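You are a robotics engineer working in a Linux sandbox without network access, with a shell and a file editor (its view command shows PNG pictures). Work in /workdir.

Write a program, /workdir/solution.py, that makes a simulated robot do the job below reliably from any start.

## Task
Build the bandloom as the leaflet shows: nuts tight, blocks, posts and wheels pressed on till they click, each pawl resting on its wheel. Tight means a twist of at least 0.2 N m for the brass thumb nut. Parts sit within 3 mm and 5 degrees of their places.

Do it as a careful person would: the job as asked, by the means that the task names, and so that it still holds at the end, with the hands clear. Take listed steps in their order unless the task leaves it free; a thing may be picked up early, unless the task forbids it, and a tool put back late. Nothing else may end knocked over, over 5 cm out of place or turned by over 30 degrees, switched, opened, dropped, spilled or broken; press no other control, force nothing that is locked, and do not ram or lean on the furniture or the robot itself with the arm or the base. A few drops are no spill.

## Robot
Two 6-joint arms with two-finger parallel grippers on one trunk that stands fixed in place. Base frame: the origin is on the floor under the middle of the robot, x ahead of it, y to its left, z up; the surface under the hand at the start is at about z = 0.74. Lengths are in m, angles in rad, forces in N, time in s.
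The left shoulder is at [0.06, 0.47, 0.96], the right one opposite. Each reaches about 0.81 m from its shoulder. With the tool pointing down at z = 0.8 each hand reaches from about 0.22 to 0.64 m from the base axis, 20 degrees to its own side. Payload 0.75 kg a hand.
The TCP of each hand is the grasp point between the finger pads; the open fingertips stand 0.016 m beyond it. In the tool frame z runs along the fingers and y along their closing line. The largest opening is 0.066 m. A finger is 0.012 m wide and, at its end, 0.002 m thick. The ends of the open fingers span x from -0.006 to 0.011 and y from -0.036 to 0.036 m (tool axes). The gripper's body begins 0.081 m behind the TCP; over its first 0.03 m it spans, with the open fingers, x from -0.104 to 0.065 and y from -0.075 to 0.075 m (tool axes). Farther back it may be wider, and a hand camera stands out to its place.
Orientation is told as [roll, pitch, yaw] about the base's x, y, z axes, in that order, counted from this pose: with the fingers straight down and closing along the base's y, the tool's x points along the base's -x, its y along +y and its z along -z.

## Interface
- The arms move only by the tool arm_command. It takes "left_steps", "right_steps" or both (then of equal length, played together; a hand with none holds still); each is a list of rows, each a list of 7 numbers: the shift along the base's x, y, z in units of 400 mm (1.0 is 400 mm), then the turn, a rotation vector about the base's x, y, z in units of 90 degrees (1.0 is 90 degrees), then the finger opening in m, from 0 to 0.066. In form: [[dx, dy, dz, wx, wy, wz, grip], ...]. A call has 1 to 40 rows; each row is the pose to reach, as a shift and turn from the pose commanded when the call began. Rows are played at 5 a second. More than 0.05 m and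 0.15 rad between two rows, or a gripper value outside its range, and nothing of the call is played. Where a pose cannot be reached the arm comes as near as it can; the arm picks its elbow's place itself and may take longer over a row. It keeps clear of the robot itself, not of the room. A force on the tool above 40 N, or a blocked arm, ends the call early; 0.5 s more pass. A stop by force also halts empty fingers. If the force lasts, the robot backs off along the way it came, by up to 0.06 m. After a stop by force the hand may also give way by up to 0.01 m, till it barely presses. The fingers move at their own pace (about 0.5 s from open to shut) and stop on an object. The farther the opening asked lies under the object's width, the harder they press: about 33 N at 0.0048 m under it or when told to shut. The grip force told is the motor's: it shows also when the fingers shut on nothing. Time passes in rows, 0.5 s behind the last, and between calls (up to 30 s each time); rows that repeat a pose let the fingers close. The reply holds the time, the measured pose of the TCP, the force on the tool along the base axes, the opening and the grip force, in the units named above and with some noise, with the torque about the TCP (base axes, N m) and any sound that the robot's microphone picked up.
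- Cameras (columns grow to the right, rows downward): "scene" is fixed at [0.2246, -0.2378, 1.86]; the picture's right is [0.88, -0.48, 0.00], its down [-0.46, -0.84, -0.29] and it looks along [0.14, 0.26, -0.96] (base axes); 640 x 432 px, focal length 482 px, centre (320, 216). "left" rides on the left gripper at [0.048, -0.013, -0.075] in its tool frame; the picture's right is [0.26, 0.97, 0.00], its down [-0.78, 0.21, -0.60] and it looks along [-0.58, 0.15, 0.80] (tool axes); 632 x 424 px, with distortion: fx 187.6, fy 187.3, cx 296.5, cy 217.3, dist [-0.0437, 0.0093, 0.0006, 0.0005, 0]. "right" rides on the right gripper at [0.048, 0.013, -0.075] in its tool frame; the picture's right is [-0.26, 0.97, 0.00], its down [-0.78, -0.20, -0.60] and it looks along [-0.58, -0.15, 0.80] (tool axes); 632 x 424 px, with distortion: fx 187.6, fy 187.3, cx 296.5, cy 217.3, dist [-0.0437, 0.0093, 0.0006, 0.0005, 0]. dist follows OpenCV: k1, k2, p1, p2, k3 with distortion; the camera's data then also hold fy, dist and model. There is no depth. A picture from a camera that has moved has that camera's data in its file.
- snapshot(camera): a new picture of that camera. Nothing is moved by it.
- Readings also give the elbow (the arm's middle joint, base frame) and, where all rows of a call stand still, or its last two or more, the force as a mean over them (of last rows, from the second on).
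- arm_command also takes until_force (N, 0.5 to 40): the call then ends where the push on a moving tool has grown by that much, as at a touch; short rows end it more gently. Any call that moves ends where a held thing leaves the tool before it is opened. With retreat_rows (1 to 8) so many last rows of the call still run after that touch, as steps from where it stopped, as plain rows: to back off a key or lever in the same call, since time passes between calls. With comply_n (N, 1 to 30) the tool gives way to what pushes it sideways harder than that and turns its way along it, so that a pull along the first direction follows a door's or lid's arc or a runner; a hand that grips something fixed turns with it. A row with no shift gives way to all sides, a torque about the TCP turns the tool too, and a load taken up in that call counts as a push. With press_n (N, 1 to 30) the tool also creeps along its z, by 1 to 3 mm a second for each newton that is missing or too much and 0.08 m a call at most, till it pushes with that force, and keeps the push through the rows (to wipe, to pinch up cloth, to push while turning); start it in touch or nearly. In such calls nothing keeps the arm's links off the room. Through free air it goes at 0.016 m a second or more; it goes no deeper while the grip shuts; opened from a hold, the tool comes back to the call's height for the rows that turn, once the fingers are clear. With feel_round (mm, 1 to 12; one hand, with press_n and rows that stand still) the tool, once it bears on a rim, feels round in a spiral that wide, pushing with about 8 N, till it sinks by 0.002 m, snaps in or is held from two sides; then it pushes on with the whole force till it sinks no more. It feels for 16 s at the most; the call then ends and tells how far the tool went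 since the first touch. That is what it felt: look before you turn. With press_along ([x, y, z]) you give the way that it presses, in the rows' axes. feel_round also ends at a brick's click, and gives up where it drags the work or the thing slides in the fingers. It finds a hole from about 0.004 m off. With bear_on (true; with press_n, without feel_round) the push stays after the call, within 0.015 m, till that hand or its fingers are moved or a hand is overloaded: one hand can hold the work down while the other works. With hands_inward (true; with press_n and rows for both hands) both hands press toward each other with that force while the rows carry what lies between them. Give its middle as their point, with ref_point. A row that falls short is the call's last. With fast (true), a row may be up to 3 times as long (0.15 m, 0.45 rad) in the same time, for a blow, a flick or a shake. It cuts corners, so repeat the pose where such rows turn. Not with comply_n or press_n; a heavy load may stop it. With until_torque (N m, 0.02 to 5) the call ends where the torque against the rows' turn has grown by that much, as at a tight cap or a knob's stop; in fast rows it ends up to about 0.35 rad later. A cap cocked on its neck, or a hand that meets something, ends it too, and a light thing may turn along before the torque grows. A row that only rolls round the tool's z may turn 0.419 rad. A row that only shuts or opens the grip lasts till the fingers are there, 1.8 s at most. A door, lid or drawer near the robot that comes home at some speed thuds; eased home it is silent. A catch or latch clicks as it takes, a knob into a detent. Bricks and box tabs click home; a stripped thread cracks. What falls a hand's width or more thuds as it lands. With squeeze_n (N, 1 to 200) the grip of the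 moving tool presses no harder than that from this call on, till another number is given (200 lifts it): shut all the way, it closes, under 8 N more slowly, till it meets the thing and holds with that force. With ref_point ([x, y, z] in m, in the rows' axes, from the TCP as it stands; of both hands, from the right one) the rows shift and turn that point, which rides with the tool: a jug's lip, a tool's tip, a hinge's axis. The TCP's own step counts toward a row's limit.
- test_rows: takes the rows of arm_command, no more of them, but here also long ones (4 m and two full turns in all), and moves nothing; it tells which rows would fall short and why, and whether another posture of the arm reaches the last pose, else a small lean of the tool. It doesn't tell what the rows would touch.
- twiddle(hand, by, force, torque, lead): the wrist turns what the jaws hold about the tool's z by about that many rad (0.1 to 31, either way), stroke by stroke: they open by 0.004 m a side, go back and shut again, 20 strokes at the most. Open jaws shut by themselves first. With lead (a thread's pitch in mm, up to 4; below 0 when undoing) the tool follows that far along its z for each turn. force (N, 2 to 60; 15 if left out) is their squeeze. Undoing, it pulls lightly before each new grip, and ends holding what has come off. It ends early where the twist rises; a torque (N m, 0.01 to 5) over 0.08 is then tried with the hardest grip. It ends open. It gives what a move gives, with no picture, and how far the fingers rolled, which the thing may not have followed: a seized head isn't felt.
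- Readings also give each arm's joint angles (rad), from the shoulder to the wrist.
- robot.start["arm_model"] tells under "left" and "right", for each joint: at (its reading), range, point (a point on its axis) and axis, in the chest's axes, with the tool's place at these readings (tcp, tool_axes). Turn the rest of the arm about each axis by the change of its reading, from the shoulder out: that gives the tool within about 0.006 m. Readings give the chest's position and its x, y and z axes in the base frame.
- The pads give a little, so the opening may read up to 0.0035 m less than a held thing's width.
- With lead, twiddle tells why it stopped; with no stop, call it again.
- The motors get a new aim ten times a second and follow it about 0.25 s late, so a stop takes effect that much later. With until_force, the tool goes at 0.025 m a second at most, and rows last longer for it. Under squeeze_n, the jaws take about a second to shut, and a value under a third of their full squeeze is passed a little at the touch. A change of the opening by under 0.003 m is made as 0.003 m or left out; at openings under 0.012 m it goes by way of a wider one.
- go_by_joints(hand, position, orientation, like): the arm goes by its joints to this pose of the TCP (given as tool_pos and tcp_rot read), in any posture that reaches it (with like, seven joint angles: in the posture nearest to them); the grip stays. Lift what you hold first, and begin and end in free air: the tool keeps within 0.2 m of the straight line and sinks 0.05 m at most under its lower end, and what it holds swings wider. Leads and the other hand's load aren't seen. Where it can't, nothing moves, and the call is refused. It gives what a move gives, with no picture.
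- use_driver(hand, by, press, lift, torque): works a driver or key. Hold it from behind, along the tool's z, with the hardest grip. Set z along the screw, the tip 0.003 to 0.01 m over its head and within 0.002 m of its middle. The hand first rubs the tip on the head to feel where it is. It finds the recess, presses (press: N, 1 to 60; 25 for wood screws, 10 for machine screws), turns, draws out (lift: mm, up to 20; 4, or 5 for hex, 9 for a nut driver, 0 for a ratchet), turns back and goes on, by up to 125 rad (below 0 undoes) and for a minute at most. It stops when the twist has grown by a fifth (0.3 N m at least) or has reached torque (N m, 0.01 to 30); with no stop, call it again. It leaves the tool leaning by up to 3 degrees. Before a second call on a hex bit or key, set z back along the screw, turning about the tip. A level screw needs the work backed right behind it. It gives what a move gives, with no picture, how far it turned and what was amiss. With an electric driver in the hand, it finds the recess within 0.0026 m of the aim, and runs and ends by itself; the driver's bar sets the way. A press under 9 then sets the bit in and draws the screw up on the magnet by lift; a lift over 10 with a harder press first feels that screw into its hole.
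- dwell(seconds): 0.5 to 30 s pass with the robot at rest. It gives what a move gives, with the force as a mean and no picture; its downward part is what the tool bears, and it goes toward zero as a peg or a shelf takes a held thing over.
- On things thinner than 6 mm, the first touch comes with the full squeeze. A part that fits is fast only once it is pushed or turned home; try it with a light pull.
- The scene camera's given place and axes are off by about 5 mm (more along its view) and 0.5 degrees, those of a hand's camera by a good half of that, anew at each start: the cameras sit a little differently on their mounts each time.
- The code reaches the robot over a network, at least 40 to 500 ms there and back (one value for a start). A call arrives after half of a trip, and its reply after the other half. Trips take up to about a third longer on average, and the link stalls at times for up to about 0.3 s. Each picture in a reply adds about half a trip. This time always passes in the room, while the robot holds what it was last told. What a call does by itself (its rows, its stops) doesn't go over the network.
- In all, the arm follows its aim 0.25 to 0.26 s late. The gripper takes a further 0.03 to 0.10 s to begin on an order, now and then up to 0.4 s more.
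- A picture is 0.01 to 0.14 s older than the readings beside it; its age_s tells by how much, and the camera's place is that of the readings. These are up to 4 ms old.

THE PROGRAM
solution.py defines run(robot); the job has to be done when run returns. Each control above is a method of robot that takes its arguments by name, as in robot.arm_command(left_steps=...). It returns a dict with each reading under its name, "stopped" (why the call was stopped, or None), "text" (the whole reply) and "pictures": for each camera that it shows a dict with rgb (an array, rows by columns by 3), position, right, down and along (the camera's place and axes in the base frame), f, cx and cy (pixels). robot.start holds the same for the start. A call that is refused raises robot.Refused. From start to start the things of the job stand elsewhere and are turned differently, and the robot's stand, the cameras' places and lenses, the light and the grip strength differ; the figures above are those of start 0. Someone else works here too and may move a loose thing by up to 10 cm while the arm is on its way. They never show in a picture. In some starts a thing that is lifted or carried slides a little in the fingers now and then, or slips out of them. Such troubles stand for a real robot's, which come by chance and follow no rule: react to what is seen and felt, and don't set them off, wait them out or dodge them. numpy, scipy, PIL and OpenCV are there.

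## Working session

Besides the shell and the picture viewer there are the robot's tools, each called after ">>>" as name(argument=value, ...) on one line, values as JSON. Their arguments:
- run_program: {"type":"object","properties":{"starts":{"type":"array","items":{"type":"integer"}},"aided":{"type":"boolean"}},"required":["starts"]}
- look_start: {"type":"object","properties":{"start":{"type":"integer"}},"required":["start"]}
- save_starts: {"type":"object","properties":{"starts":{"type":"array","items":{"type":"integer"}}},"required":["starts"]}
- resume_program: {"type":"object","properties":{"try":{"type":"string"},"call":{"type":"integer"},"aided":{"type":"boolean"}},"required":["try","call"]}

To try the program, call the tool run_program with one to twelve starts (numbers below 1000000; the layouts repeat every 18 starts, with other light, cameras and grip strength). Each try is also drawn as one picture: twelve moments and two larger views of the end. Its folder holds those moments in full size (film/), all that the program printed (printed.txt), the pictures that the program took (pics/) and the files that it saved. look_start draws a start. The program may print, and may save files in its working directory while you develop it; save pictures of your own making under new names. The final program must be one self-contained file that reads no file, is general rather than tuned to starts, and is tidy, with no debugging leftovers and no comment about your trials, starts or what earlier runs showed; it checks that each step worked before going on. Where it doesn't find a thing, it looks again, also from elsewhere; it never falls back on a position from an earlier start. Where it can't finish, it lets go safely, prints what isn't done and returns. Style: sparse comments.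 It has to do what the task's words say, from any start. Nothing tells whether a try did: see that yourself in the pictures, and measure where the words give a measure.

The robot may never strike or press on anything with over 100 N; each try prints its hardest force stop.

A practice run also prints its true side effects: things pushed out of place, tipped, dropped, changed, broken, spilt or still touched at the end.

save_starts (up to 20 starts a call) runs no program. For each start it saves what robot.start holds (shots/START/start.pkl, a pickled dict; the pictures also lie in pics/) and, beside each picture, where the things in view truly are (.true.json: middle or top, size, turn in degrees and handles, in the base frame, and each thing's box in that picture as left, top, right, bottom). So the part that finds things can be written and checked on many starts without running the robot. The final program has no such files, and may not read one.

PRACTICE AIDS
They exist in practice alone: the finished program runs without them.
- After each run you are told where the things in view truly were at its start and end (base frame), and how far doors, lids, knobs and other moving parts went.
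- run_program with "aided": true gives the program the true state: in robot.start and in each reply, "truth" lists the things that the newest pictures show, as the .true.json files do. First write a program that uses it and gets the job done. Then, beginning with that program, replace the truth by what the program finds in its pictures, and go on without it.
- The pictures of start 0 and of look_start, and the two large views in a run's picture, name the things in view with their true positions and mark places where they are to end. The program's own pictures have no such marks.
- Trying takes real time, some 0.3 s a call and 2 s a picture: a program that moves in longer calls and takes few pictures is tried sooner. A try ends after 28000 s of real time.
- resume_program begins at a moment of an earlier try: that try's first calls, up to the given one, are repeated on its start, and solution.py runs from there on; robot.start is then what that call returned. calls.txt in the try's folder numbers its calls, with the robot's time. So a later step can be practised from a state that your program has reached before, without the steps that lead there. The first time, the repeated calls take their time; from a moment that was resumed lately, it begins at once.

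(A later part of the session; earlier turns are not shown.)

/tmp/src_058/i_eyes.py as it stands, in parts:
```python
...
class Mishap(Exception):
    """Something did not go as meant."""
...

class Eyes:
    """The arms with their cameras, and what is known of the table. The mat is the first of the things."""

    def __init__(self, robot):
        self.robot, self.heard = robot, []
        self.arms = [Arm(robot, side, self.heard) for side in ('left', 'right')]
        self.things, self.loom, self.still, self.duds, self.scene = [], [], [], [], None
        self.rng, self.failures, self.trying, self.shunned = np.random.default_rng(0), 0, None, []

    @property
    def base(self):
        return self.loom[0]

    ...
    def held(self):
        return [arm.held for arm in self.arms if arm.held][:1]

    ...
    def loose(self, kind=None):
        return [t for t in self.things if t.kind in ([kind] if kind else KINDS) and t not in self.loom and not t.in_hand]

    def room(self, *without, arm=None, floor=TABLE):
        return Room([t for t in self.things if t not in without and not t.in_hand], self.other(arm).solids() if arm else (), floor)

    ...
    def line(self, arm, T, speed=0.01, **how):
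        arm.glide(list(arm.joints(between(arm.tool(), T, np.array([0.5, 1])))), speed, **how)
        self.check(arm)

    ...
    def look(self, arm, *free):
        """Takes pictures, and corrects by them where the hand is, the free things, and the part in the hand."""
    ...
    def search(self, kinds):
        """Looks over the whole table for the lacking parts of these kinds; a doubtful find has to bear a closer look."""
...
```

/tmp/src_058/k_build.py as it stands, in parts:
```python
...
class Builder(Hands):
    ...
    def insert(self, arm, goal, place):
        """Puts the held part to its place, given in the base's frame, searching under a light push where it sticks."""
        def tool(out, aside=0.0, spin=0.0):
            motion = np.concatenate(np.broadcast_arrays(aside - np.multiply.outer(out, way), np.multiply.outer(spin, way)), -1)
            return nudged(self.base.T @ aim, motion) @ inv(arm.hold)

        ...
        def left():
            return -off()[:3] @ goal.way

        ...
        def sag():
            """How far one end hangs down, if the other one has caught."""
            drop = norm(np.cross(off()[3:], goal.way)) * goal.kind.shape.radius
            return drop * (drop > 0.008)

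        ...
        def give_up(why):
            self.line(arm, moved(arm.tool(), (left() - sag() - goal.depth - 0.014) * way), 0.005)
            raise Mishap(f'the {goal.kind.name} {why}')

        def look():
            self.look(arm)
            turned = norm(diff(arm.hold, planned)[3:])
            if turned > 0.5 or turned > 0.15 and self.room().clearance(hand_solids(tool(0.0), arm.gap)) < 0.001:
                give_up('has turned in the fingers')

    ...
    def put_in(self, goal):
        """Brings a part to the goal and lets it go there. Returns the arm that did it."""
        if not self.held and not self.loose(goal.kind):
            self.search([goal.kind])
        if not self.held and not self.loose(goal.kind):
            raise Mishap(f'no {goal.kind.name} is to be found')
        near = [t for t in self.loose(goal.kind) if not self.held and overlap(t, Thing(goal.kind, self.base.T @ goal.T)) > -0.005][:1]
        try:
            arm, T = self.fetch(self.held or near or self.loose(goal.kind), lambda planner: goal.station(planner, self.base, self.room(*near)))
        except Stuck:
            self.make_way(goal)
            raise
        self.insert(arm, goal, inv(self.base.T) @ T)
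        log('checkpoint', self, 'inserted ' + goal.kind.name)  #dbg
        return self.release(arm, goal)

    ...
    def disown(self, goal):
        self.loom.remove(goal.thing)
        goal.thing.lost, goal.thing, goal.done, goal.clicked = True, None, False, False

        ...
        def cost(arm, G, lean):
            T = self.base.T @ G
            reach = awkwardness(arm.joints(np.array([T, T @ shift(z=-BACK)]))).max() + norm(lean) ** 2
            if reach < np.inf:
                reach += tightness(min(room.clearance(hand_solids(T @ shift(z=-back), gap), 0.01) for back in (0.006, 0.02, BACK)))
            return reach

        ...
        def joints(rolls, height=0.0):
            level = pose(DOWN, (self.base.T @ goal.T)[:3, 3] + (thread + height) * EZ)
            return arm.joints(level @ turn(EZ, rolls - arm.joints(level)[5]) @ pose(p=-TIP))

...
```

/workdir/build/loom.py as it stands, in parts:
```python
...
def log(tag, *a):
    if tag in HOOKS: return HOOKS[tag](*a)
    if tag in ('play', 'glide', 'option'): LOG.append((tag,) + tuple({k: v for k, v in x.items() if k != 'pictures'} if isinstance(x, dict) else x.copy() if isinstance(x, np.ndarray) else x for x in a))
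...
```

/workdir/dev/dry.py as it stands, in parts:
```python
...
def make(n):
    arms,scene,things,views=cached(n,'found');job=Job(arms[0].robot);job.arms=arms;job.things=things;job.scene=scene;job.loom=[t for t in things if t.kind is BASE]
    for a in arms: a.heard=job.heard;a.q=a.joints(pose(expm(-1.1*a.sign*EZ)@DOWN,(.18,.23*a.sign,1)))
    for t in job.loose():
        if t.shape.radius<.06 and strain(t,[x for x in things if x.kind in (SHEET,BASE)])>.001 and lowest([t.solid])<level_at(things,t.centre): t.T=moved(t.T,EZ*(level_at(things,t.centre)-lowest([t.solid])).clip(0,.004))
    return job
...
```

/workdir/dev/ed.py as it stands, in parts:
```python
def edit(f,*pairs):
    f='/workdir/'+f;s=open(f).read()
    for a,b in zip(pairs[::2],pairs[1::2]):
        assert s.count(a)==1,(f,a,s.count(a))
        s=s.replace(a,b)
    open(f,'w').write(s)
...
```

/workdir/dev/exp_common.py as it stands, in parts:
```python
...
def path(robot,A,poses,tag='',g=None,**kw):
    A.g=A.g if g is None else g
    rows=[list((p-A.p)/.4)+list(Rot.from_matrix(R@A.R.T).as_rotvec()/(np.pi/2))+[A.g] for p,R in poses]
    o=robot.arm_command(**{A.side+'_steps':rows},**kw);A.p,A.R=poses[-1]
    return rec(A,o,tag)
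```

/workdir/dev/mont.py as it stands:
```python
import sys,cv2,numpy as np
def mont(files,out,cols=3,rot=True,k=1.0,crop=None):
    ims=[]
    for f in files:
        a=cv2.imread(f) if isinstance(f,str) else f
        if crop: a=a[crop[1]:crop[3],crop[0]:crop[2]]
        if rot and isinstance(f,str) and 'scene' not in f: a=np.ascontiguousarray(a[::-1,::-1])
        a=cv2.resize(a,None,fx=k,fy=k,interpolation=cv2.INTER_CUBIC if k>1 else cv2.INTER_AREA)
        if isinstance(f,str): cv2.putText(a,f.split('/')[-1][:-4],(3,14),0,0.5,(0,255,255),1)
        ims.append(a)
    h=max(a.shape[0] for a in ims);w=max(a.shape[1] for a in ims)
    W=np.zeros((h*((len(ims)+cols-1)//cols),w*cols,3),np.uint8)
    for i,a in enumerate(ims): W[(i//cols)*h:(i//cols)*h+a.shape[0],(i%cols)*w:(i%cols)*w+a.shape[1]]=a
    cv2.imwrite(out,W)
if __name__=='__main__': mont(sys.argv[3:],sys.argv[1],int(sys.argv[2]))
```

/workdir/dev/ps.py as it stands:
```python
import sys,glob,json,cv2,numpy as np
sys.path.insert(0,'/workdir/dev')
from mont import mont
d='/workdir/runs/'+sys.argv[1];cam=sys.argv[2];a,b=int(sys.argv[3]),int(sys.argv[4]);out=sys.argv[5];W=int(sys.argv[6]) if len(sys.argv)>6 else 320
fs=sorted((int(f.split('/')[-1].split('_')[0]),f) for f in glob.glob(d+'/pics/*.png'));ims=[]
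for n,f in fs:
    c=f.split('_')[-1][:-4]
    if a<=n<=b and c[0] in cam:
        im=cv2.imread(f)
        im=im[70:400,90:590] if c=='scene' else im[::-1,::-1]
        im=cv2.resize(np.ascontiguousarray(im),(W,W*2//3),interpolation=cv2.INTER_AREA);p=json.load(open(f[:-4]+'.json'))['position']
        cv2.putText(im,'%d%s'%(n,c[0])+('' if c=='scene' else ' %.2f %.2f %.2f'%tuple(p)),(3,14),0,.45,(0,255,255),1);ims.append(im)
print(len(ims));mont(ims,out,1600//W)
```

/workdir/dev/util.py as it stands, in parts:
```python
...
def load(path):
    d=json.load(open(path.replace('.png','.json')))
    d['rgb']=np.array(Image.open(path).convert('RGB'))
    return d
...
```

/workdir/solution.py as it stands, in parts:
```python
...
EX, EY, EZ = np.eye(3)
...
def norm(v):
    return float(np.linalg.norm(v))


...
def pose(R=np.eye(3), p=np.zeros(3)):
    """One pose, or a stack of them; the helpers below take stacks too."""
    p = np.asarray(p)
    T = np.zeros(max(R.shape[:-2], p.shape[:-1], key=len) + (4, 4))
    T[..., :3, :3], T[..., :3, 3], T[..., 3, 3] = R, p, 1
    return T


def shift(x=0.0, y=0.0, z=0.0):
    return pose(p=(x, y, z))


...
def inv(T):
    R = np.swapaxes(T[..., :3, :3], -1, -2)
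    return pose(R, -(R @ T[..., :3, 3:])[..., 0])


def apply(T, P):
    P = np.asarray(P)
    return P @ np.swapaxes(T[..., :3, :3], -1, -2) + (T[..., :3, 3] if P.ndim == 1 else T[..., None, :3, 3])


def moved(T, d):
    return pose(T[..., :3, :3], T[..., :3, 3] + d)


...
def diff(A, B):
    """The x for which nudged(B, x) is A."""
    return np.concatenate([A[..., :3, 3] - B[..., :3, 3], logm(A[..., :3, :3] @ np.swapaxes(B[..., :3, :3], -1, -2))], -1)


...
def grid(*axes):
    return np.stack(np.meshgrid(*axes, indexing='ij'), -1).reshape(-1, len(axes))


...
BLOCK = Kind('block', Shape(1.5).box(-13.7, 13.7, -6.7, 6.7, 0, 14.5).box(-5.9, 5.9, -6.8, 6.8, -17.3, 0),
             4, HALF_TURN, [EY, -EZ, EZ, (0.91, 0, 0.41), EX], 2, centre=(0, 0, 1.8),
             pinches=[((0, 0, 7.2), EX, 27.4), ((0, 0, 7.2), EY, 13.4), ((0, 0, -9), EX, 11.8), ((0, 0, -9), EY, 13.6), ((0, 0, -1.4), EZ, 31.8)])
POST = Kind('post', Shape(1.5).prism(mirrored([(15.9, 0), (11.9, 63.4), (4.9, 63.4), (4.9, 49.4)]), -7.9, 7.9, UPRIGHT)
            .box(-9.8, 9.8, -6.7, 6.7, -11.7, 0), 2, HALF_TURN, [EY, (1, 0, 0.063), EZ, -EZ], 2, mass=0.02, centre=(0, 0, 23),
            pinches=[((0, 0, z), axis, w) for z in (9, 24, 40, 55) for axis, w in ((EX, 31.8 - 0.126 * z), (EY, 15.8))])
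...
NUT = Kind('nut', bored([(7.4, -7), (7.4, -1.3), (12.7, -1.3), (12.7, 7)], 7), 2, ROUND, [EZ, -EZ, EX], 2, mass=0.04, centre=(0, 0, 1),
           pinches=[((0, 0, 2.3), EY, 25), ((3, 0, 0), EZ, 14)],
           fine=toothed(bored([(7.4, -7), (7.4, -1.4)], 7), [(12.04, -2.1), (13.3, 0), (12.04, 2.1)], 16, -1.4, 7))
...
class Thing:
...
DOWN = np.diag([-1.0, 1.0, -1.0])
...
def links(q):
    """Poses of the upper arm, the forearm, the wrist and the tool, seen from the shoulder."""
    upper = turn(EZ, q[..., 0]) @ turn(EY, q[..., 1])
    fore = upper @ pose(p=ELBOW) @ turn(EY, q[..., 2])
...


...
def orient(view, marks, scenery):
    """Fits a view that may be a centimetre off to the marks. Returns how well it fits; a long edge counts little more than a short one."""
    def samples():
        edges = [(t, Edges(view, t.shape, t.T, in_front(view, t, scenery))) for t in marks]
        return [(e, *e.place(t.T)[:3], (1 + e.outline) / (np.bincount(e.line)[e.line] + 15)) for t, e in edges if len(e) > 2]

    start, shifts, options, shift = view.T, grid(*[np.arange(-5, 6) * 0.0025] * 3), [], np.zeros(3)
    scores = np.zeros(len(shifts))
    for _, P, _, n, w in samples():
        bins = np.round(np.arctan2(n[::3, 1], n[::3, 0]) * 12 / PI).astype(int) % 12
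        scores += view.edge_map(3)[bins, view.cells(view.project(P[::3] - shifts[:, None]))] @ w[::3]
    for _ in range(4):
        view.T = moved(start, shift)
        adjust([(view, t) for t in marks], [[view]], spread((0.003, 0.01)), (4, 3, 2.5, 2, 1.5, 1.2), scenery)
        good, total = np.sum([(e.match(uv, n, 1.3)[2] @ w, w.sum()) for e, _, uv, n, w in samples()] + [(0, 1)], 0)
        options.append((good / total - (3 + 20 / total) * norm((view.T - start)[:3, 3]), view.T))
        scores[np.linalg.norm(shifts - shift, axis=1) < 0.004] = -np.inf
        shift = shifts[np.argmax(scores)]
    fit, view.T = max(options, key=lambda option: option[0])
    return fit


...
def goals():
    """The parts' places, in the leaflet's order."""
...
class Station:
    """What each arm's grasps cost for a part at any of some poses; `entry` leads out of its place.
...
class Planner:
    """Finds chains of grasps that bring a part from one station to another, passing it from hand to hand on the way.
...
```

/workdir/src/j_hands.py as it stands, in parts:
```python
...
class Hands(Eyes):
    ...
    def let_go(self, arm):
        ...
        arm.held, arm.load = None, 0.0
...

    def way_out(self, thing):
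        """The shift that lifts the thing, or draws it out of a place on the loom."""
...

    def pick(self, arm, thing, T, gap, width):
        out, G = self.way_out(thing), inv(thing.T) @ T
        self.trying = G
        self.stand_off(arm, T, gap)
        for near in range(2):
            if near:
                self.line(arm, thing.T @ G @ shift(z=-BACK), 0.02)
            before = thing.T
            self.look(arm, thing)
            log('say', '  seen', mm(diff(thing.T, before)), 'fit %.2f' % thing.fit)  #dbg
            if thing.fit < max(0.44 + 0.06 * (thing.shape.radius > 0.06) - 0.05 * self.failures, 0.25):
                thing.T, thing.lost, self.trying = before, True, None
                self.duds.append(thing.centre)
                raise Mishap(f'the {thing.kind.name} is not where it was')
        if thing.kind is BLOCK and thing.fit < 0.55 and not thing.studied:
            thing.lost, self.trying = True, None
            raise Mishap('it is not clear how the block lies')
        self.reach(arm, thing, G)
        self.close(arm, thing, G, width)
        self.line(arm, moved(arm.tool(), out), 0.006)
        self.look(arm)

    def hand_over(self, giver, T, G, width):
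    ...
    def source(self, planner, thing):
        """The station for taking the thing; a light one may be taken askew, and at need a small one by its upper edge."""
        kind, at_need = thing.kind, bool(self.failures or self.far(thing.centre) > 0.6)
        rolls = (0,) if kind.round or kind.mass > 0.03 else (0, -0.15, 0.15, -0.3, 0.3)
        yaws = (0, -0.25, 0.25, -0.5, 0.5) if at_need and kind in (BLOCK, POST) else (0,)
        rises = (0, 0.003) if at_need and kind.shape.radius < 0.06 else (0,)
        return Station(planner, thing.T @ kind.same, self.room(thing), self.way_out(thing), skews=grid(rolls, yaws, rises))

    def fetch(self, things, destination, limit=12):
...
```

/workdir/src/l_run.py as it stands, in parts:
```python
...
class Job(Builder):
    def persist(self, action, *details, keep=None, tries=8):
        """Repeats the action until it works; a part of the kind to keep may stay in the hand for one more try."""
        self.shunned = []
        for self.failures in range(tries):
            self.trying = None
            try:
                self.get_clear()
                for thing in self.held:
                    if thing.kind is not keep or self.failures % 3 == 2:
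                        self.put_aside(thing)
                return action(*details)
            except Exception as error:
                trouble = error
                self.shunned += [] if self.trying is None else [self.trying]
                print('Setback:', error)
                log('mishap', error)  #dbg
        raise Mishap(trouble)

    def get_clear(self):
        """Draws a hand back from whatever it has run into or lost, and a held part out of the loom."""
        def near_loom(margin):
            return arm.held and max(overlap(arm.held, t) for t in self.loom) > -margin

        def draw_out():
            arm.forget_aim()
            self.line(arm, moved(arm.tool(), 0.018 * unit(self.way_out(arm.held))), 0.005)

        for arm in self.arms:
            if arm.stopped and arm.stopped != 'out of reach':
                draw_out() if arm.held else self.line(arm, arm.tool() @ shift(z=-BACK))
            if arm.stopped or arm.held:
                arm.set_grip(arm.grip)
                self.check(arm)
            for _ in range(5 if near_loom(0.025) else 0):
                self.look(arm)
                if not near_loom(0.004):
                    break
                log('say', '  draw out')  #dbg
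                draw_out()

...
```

View /tmp/a.png

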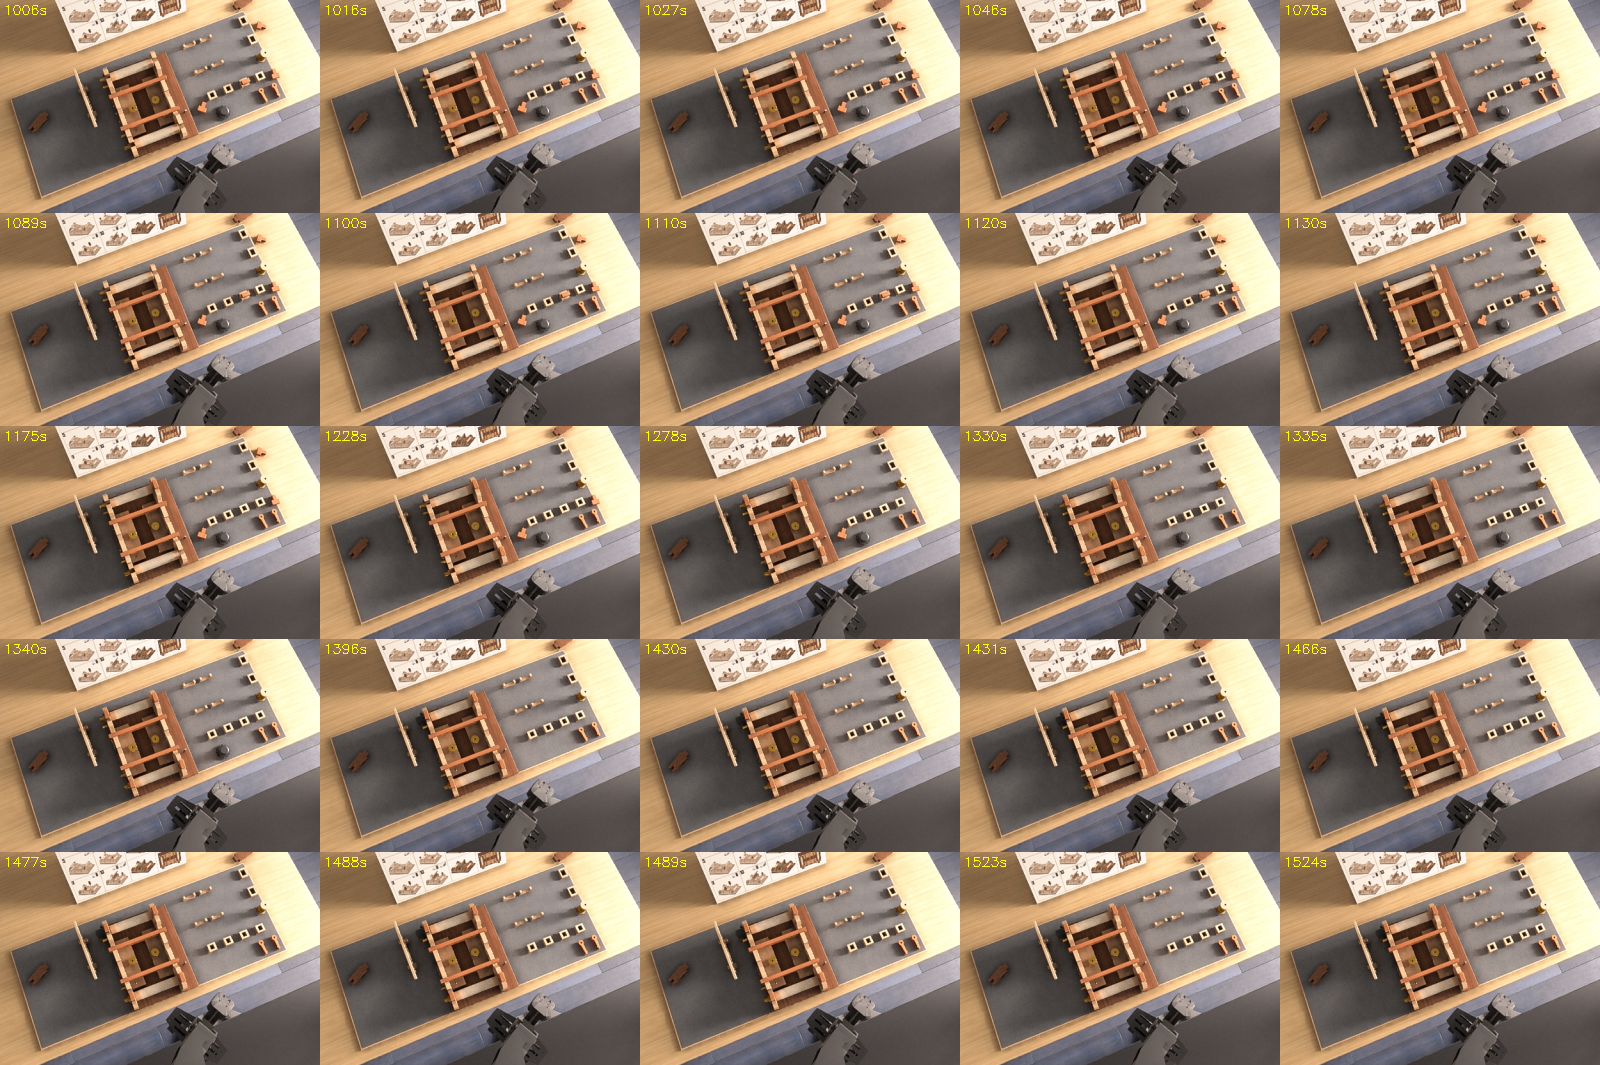

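View /tmp/b.png

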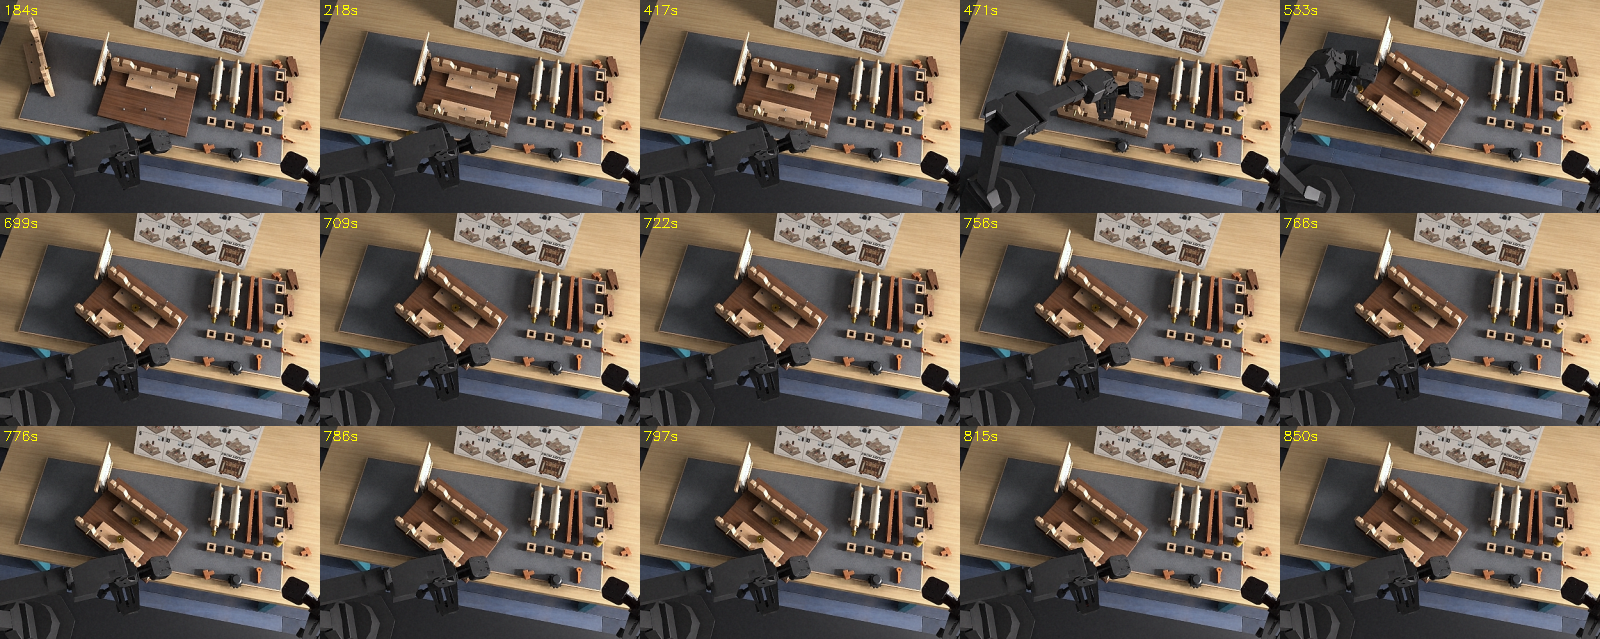

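```bash
cd /workdir; python dev/ps.py 059_start107 s 0 1000 /tmp/a.png; python dev/ps.py 059_start111 lr 425 533 /tmp/b.png 266; sed -n 405,520p runs/059_start111/calls.txt | sed 's/ s arm_command/a/;s/ s snapshot/S/' | tr '\n' ' '
```

```text
22
35
405 986.0a 406 986.3S 407 989.8a 408 990.0S 409 996.0a 410 996.3S 411 998.6a 412 998.9S 413 999.3S 414 1001.4a 415 1003.0a 416 1005.4a 417 1008.1a 418 1008.4S 419 1008.8S 420 1011.6a 421 1013.0a 422 1013.3S 423 1013.6S 424 1019.5a 425 1019.7S 426 1024.7a 427 1025.1S 428 1034.1a 429 1034.3S 430 1036.8a 431 1039.2a 432 1041.1a 433 1042.7a 434 1045.0a 435 1049.9a 436 1050.9 s go_by_joints 437 1051.1S 438 1053.3a 439 1053.6S 440 1058.0a 441 1058.3S 442 1060.8a 443 1063.2a 444 1064.7a 445 1066.4a 446 1068.0a 447 1069.5a 448 1071.9a 449 1080.9a 450 1081.9a 451 1082.1S 452 1085.8a 453 1086.0S 454 1090.6a 455 1090.9S 456 1093.2a 457 1093.5S 458 1093.9S 459 1096.2a 460 1097.7a 461 1099.3a 462 1100.8a 463 1103.2a 464 1111.6a 465 1111.8S 466 1112.2S 467 1115.5a 468 1123.9a 469 1124.2S 470 1124.6S 471 1127.5a 472 1127.8S 473 1128.1S 474 1131.1a 475 1132.4a 476 1132.7S 477 1133.1S 478 1136.3a 479 1136.5S 480 1136.9S 481 1142.4a 482 1144.8a 483 1146.2a 484 1150.0a 485 1150.3S 486 1158.7a 487 1159.0S 488 1163.7a 489 1163.9S 490 1166.3a 491 1166.6S 492 1167.0S 493 1169.8a 494 1171.5a 495 1173.3a 496 1174.9a 497 1177.6a 498 1180.4a 499 1180.7S 500 1181.0S 501 1183.4a 502 1185.8a 503 1186.0S 504 1186.4S 505 1191.0a 506 1193.0a 507 1193.2S 508 1196.1a 509 1196.3S 510 1198.1a 511 1199.7a 512 1199.9S 513 1202.8a 514 1204.6a 515 1206.4a 516 1208.0a 517 1209.5a 518 1220.3a 519 1221.6a 520 1223.2a 
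```

View /tmp/a.png

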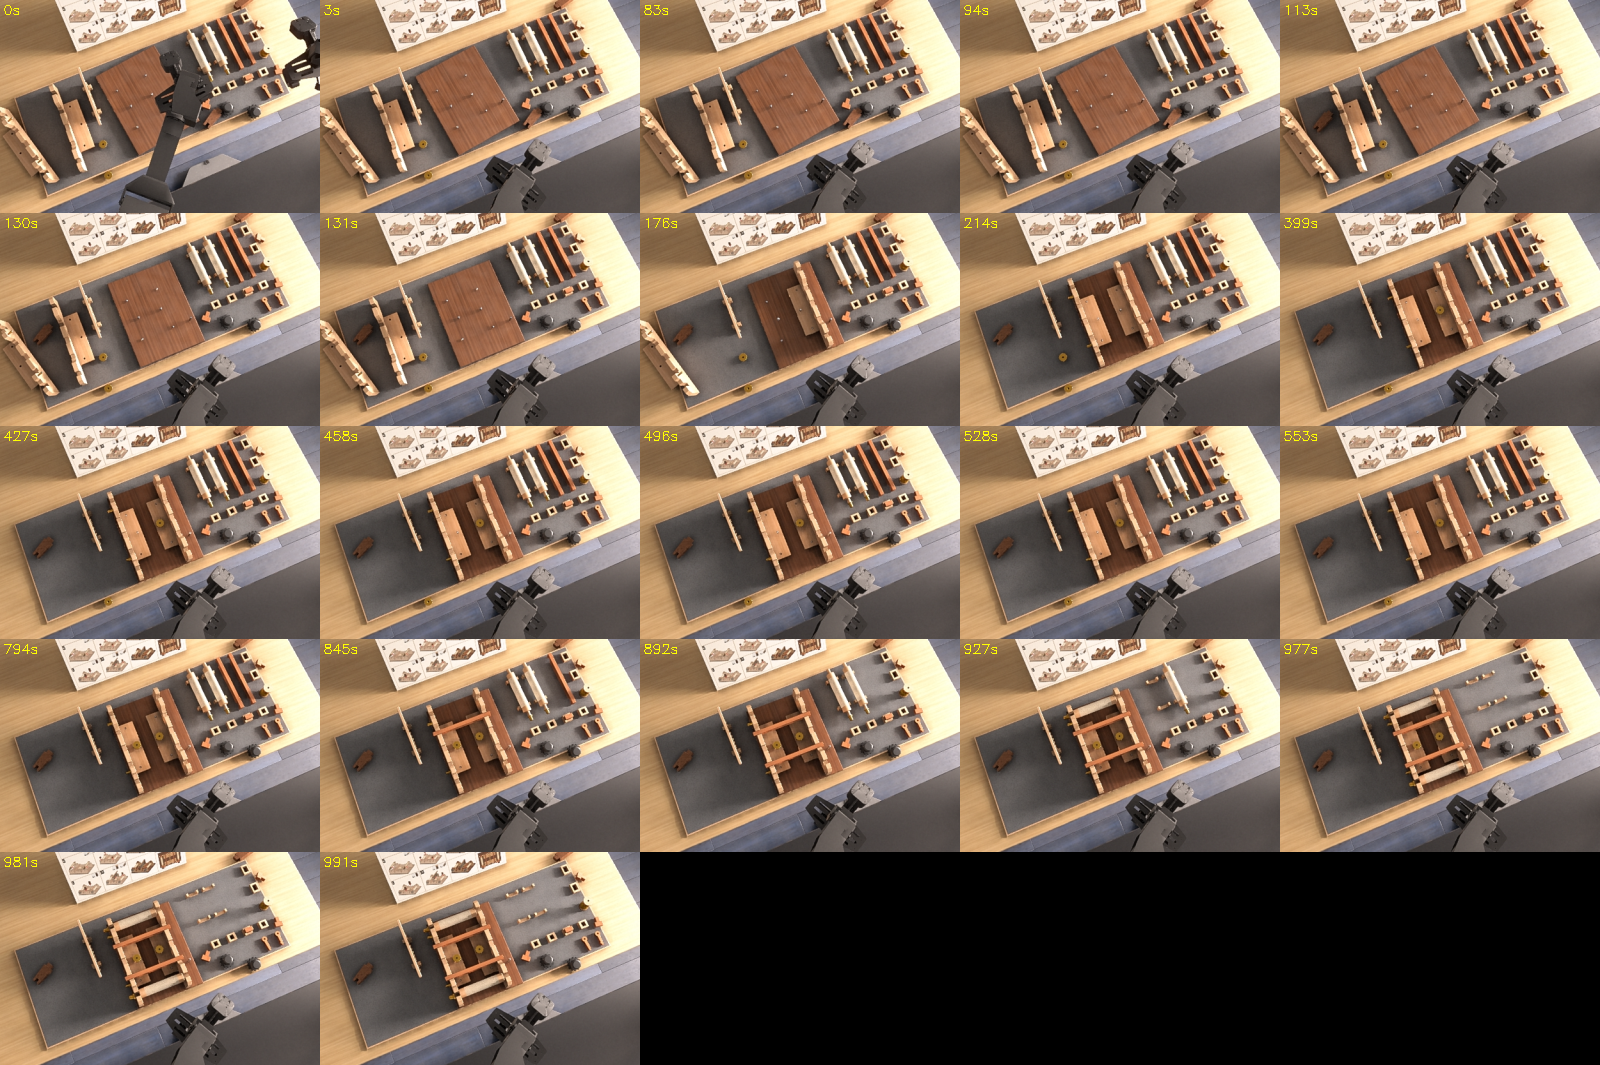

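View /tmp/b.png

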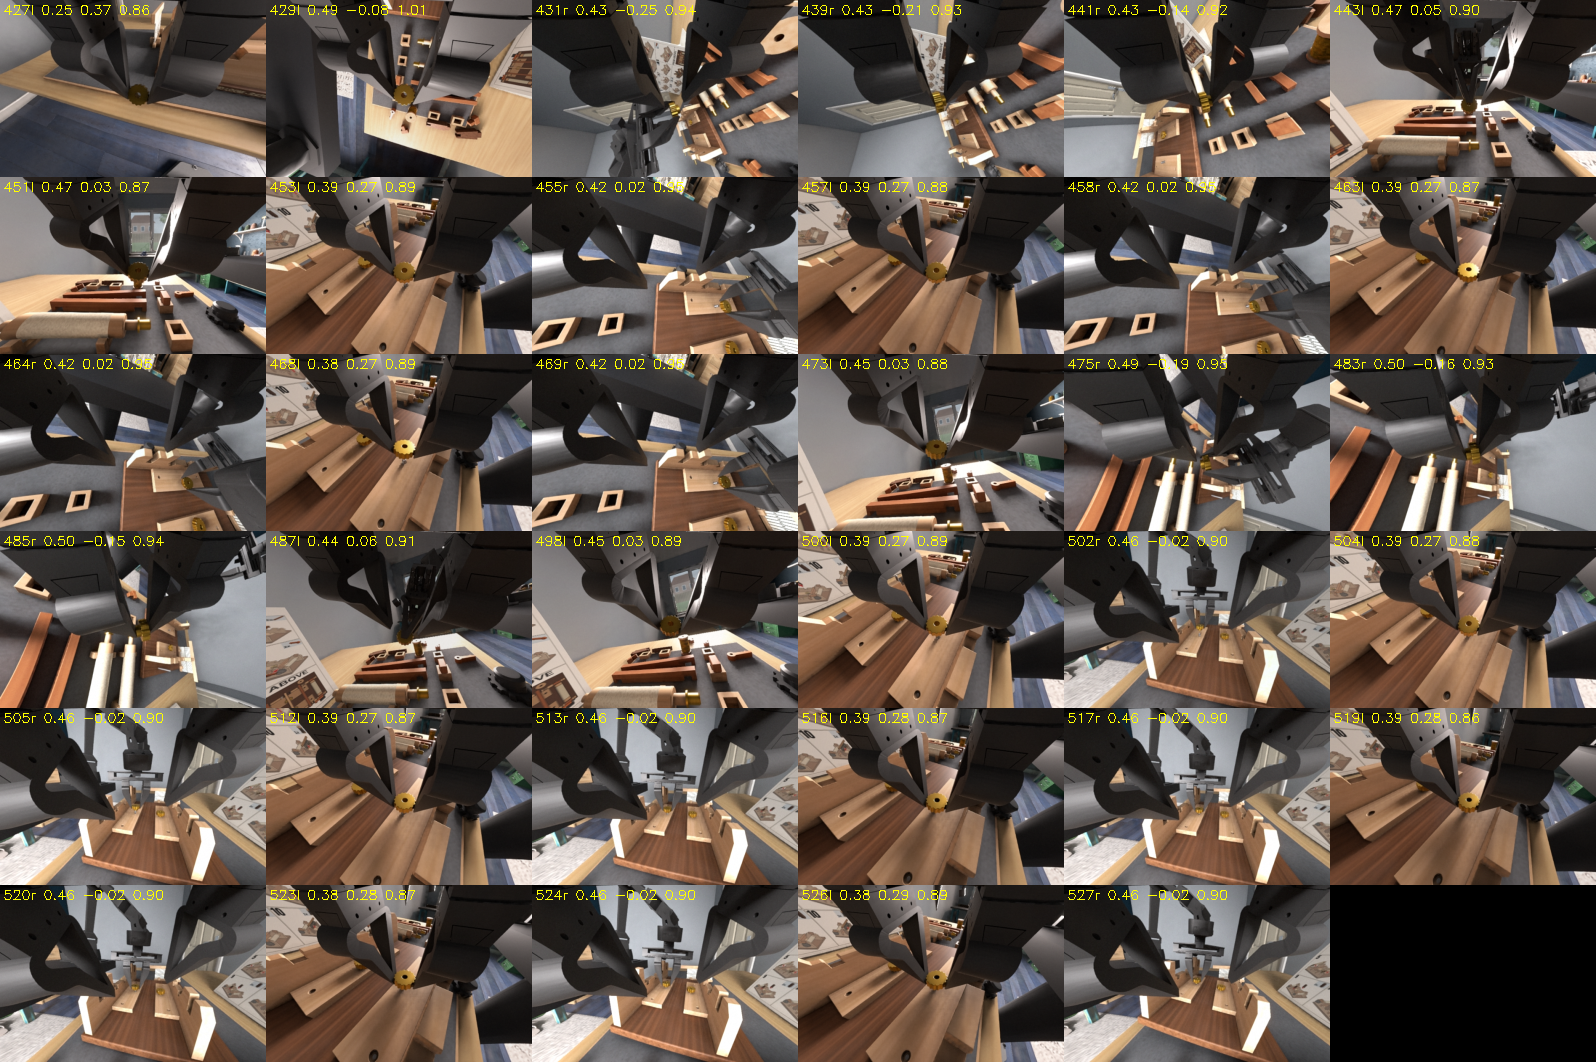

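```bash
cd /workdir; python dev/ps.py 059_start107 lrs 977 1016 /tmp/a.png 400; sed -n '/^KINDS/,/^LOOKS/p;/^LOOKS/,+4p' src/b_parts.py | cut -c1-220 | head -30; grep -n "^BLOCK\|^WHEEL\|^NUT" -A3 src/b_parts.py | cut -c1-240
```

```text
17
KINDS = [BASE, PLAIN, EARED, HEDDLE, BEAM, BRACE, POST, WHEEL, BOBBIN, BLOCK, NUT, PAWL]

SHEET = Kind('mat', mat_shape())
LEAFLET = Kind('leaflet', Shape(4).box(-150.5, 150.5, -205.5, 205.5, -3, 0), ups=[(0.866, 0, 0.5)])
PLATE = Kind('plate', plate_shape())
CRADLE, STAND = Kind('cradle', holder_shape((-50, 50), 5, 15, 21, 22, 7)), Kind('stand', holder_shape((-45, 45), 5, 4.5, 12, 20))
FITTINGS = ([(Kind('socket', holder_shape((0,), a, b - 5.7, b, h).block((-a, 5.7 - a), (-b, b), (0, h)).block((a - 5.7, a), (-b, b), (0, h))),
              at_mm(x, y)) for x, y, a, b, h in SOCKETS] + [(CRADLE, at_mm(71, y)) for y in (-193.7, -255.7)] + [(STAND, at_mm(60.7, 205.7))])
HOLDERS = {BLOCK: [at_mm(x, y, h) @ turn(EZ, PI / 2) for x, y, _, _, h in SOCKETS[:4]], POST: [at_mm(x, y, h) for x, y, _, _, h in SOCKETS[4:]],
           BEAM: [T @ at_mm(z=21.3) @ turn(EY, -PI / 2) for kind, T in FITTINGS if kind is CRADLE],
           HEDDLE: [FITTINGS[-1][1] @ turn(EX, np.arange(-2, 3) * 0.06) @ at_mm(z=69)]}
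# For each kind: the colour map that shows it, that map's weight, and the merit from which a find is beyond doubt.
LOOKS = {PLAIN: (2, 0.15, 0.65), EARED: (2, 0.15, 0.65), HEDDLE: (2, 0, 0.5), BEAM: (2, 0, 0.65), BRACE: (2, 0.4, 0.95), POST: (2, 0.4, 0.88),
LOOKS = {PLAIN: (2, 0.15, 0.65), EARED: (2, 0.15, 0.65), HEDDLE: (2, 0, 0.5), BEAM: (2, 0, 0.65), BRACE: (2, 0.4, 0.95), POST: (2, 0.4, 0.88),
         BLOCK: (2, 0.4, 0.92), PAWL: (2, 0.4, 0.92), NUT: (2, -0.4, 0.85), BOBBIN: (2, -0.4, 0.72), WHEEL: (3, 0.15, 0.63)}


# ---------------------------------------------------------------- the hand
127:BLOCK = Kind('block', Shape(1.5).box(-13.7, 13.7, -6.7, 6.7, 0, 14.5).box(-5.9, 5.9, -6.8, 6.8, -17.3, 0),
128-             4, HALF_TURN, [EY, -EZ, EZ, (0.91, 0, 0.41), EX], 2, centre=(0, 0, 1.8),
129-             pinches=[((0, 0, 7.2), EX, 27.4), ((0, 0, 7.2), EY, 13.4), ((0, 0, -9), EX, 11.8), ((0, 0, -9), EY, 13.6), ((0, 0, -1.4), EZ, 31.8)])
130-POST = Kind('post', Shape(1.5).prism(mirrored([(15.9, 0), (11.9, 63.4), (4.9, 63.4), (4.9, 49.4)]), -7.9, 7.9, UPRIGHT)
--
136:WHEEL = Kind('wheel', knob_shape().lathe([(22, 0), (22, 8)]), 2, ROUND, [EZ, -EZ, (0.94, 0, -0.33)], 2, mass=0.03, centre=(0, 0, 11),
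137-             pinches=[((0, 0, 18), EY, 30.8), ((0, 0, 4), EY, 46), ((4, 0, 14), EZ, 28)],
138-             fine=toothed(knob_shape(), [(20.35, -2.77), (23.9, -1.93), (23.6, 2.31), (20.3, 3.0)], 12, 0, 8))
139:NUT = Kind('nut', bored([(7.4, -7), (7.4, -1.3), (12.7, -1.3), (12.7, 7)], 7), 2, ROUND, [EZ, -EZ, EX], 2, mass=0.04, centre=(0, 0, 1),
140-           pinches=[((0, 0, 2.3), EY, 25), ((3, 0, 0), EZ, 14)],
141-           fine=toothed(bored([(7.4, -7), (7.4, -1.4)], 7), [(12.04, -2.1), (13.3, 0), (12.04, 2.1)], 16, -1.4, 7))
142-BOBBIN = Kind('bobbin', bored([(16, -27.5), (16, -22.3), (13.7, -22.3), (13.7, 22.3), (16, 22.3), (16, 27.5)], 27.5),
```

View /tmp/a.png

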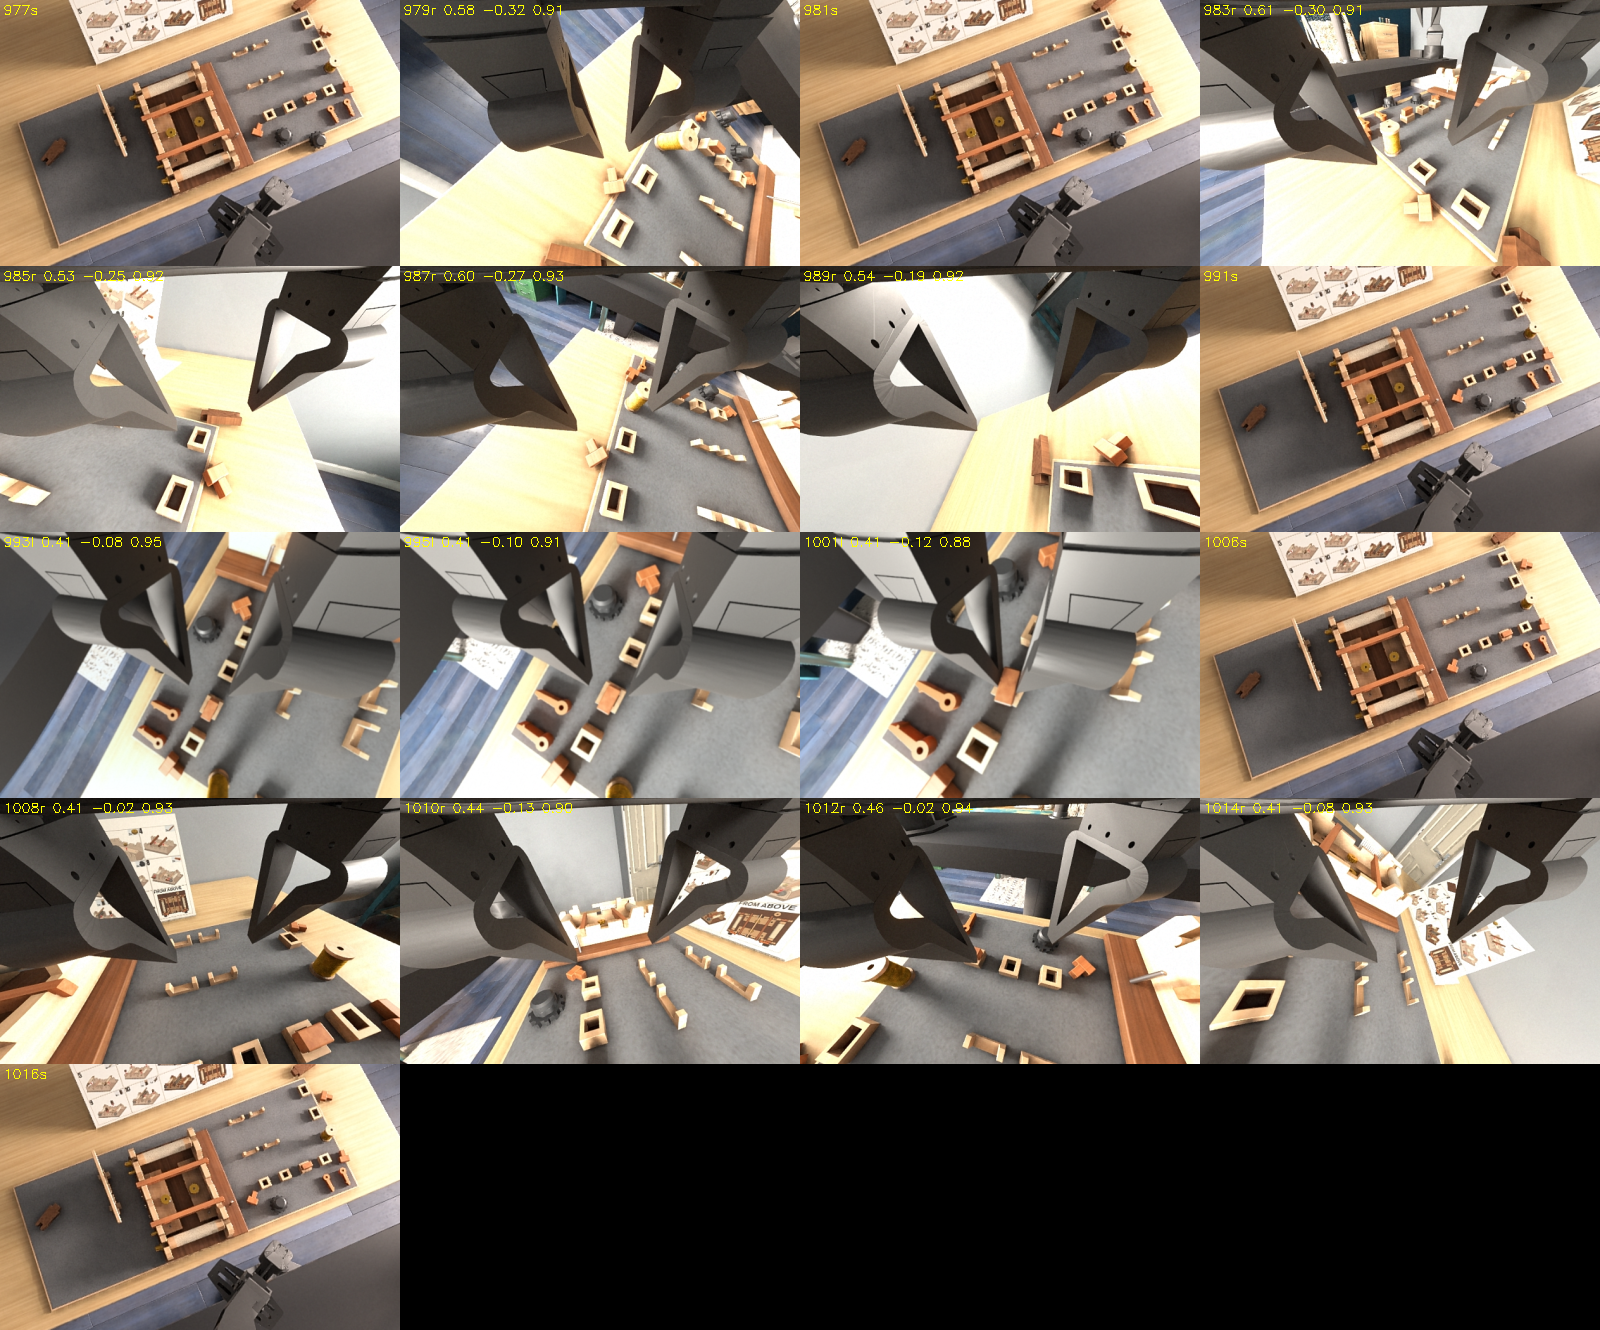

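```bash
cd /workdir; cp -r src /tmp/src_059; cp solution.py /tmp/solution_059.py; python - <<'EOF'
import sys;sys.path.insert(0,'dev')
from ed import *
edit('src/i_eyes.py','''class Eyes:
''','''class Missing(Mishap):
    """A part is nowhere to be seen."""


class Eyes:
''')
edit('src/j_hands.py','''    def pick(self, arm, thing, T, gap, width):
''','''    def on_stud(self, thing):
        """Whether the thing is a nut that may have taken its thread; a pull on it would lift the loom."""
        off = apply(inv(self.base.T), thing.T[:3, 3]) - [goal.T[:3, 3] for goal in self.goals if goal.kind is NUT]
        return thing.kind is NUT and (abs(off) < (0.005, 0.005, 0.009)).all(1).any()

    def lift(self, arm, out):
        """Takes the held part out by that shift, or lets it go again if it sticks."""
        thing, start = arm.held, arm.tool()
        self.line(arm, moved(start, out), 0.006)
        if (arm.tool() - start)[:3, 3] @ out < 0.4 * out @ out:
            self.line(arm, start, 0.006)
            self.let_go(arm)
            thing.lost = True
            raise Mishap(f'the {thing.kind.name} does not come up')

    def pick(self, arm, thing, T, gap, width):
''','''        self.line(arm, moved(arm.tool(), out), 0.006)
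        self.look(arm)
''','''        self.lift(arm, out)
        self.look(arm)
''','''        return Station(planner, thing.T @ kind.same, self.room(thing), self.way_out(thing), skews=grid(rolls, yaws, rises))
''','''        skews = grid(rolls, yaws, rises)
        station = Station(planner, thing.T @ kind.same, self.room(thing), self.way_out(thing), skews=skews)
        if kind in (BLOCK, POST) and thing.T[2, 2] > 0.97:
            # In a socket, a part that is taken askew may jam.
            station.cost += 3 * np.repeat(skews[:, :2].any(1), len(kind.same))[:, None]
        return station
''')
edit('src/k_build.py','''            self.line(arm, moved(arm.tool(), (left() - sag() - goal.depth - 0.014) * way), 0.005)
''','''            if not self.on_stud(arm.held):
                self.line(arm, moved(arm.tool(), (left() - sag() - goal.depth - 0.014) * way), 0.005)
''','''            turned = norm(diff(arm.hold, planned)[3:])
''','''            turned = 0 if self.on_stud(arm.held) else norm(diff(arm.hold, planned)[3:])
''','''        if not self.held and not self.loose(goal.kind):
            self.search([goal.kind])
        if not self.held and not self.loose(goal.kind):
            raise Mishap(f'no {goal.kind.name} is to be found')
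''','''        for _ in range(4):
            if not self.held and not self.loose(goal.kind):
                self.search([goal.kind])
        if not self.held and not self.loose(goal.kind):
            raise Missing(f'no {goal.kind.name} is to be found')
''')
edit('src/l_run.py','''            except Exception as error:
''','''            except Missing:
                raise
            except Exception as error:
''','''        for arm in self.arms:
            if arm.stopped and arm.stopped != 'out of reach':
''','''        for arm in self.arms:
            if arm.held and self.on_stud(arm.held):
                arm.held.lost = True
                self.let_go(arm)
            if arm.stopped and arm.stopped != 'out of reach':
''')
EOF
python build.py final; cd dev; python undef.py
cat > t_g.py <<'EOF'
from dry import *
import dry;dry.fails=fails=[]
job=make(5)
for goal in job.goals[:2]: t=job.loose(goal.kind)[0];t.T=job.base.T@goal.T;job.loom.append(t)
g=job.goals[3];arm=job.arms[0];nut=job.loose(NUT)[0]
print('on stud',job.on_stud(nut),job.on_stud(Thing(NUT,job.base.T@g.T@shift(z=.006))),job.on_stud(Thing(NUT,job.base.T@g.T@shift(z=.012))))
pl=Planner(job.arms,BLOCK,job.room(),[]);job.failures=1
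for b in job.loose(BLOCK): print('block up %.2f'%b.T[2,2],job.source(pl,b).cost.min((1,2)))
job.failures=0;job.persist(job.place,g,keep=NUT,tries=3);print('nut done',g.done,fails)
nut=g.thing;job.disown(g);nut.lost=False;nut.T=job.base.T@g.T@shift(z=.006);arm.q=arm.joints(pose(DOWN,nut.T[:3,3]+.014*EZ));arm.held,arm.hold,arm.width,arm.gap,nut.in_hand=nut,inv(arm.tool())@nut.T,.025,.025,True
job.get_clear();print('let go',arm.held,nut.lost,nut.in_hand)
EOF
timeout 45 python t_g.py > /tmp/g.txt 2>&1 &
cat > t_l2.py <<'EOF'
from lib import *
import pickle
R=[]
for d in sorted(glob.glob('/workdir/runs/055_*')):
    L=[x for x in pickle.load(open(d+'/log.pkl','rb')) if x[0] in ('glide','play')]
    for a,b in zip(L,L[1:]):
        if a[0]=='glide' and b[0]=='play' and a[7]>0:
            p=links(np.array([a[2],a[3],b[3]]))[3][:,:3,3];w=p[1]-p[0]
            if abs(norm(w)-.03)<.0006 and w[2]>.029: R.append((round((p[2]-p[0])@w/(w@w),2),a[7]))
print(len(R),[(float(a),b) for a,b in sorted(R)[:10]],np.median([r[0] for r in R]))
for n in (993,995,1001):
    c=json.load(open('/workdir/runs/059_start107/pics/%d_left.json'%n));C=np.array([c['right'],c['down'],c['along']]).T
    print(n,c['position'],'tool y',(C@np.array([.97,.21,.15])).round(2),'tool z',(C@np.array([0,-.6,.8])).round(2))
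EOF
python t_l2.py; cd ..; grep -c "is to be found" runs/04[5-7]_*/trace.txt runs/05[05]_*/trace.txt | grep -v ":0" | tr '\n' ' '; wait; cat /tmp/g.txt
```

```text
undefined set() unused set() set() lines 2848
249 [(0.87, 0.03), (0.89, 0.01), (0.89, 0.02), (0.9, 0.03), (0.91, 0.03), (0.92, 0.02), (0.92, 0.03), (0.92, 0.07), (0.92, 0.2), (0.93, 0.01)] 0.99
993 [0.4083, -0.0785, 0.9462] tool y [-0.98 -0.22 -0.05] tool z [ 0.16 -0.48 -0.86]
995 [0.4127, -0.1031, 0.9064] tool y [-0.98 -0.22 -0.06] tool z [ 0.17 -0.46 -0.87]
1001 [0.4089, -0.1207, 0.8757] tool y [-0.98 -0.21 -0.07] tool z [ 0.16 -0.4  -0.9 ]
runs/046_start51/trace.txt:2 runs/046_start57/trace.txt:1 runs/047_start58/trace.txt:19 runs/047_start64/trace.txt:4 runs/050_start70/trace.txt:17 runs/050_start77/trace.txt:8 runs/055_start93/trace.txt:18 on stud False True False
block up -0.00 [   inf 0.0015]
block up 0.01 [2.0066 0.0001]
block up -0.02 [   inf 0.0002]
block up -0.00 [0.0281 0.    ]
nut done True []
let go None True False
```

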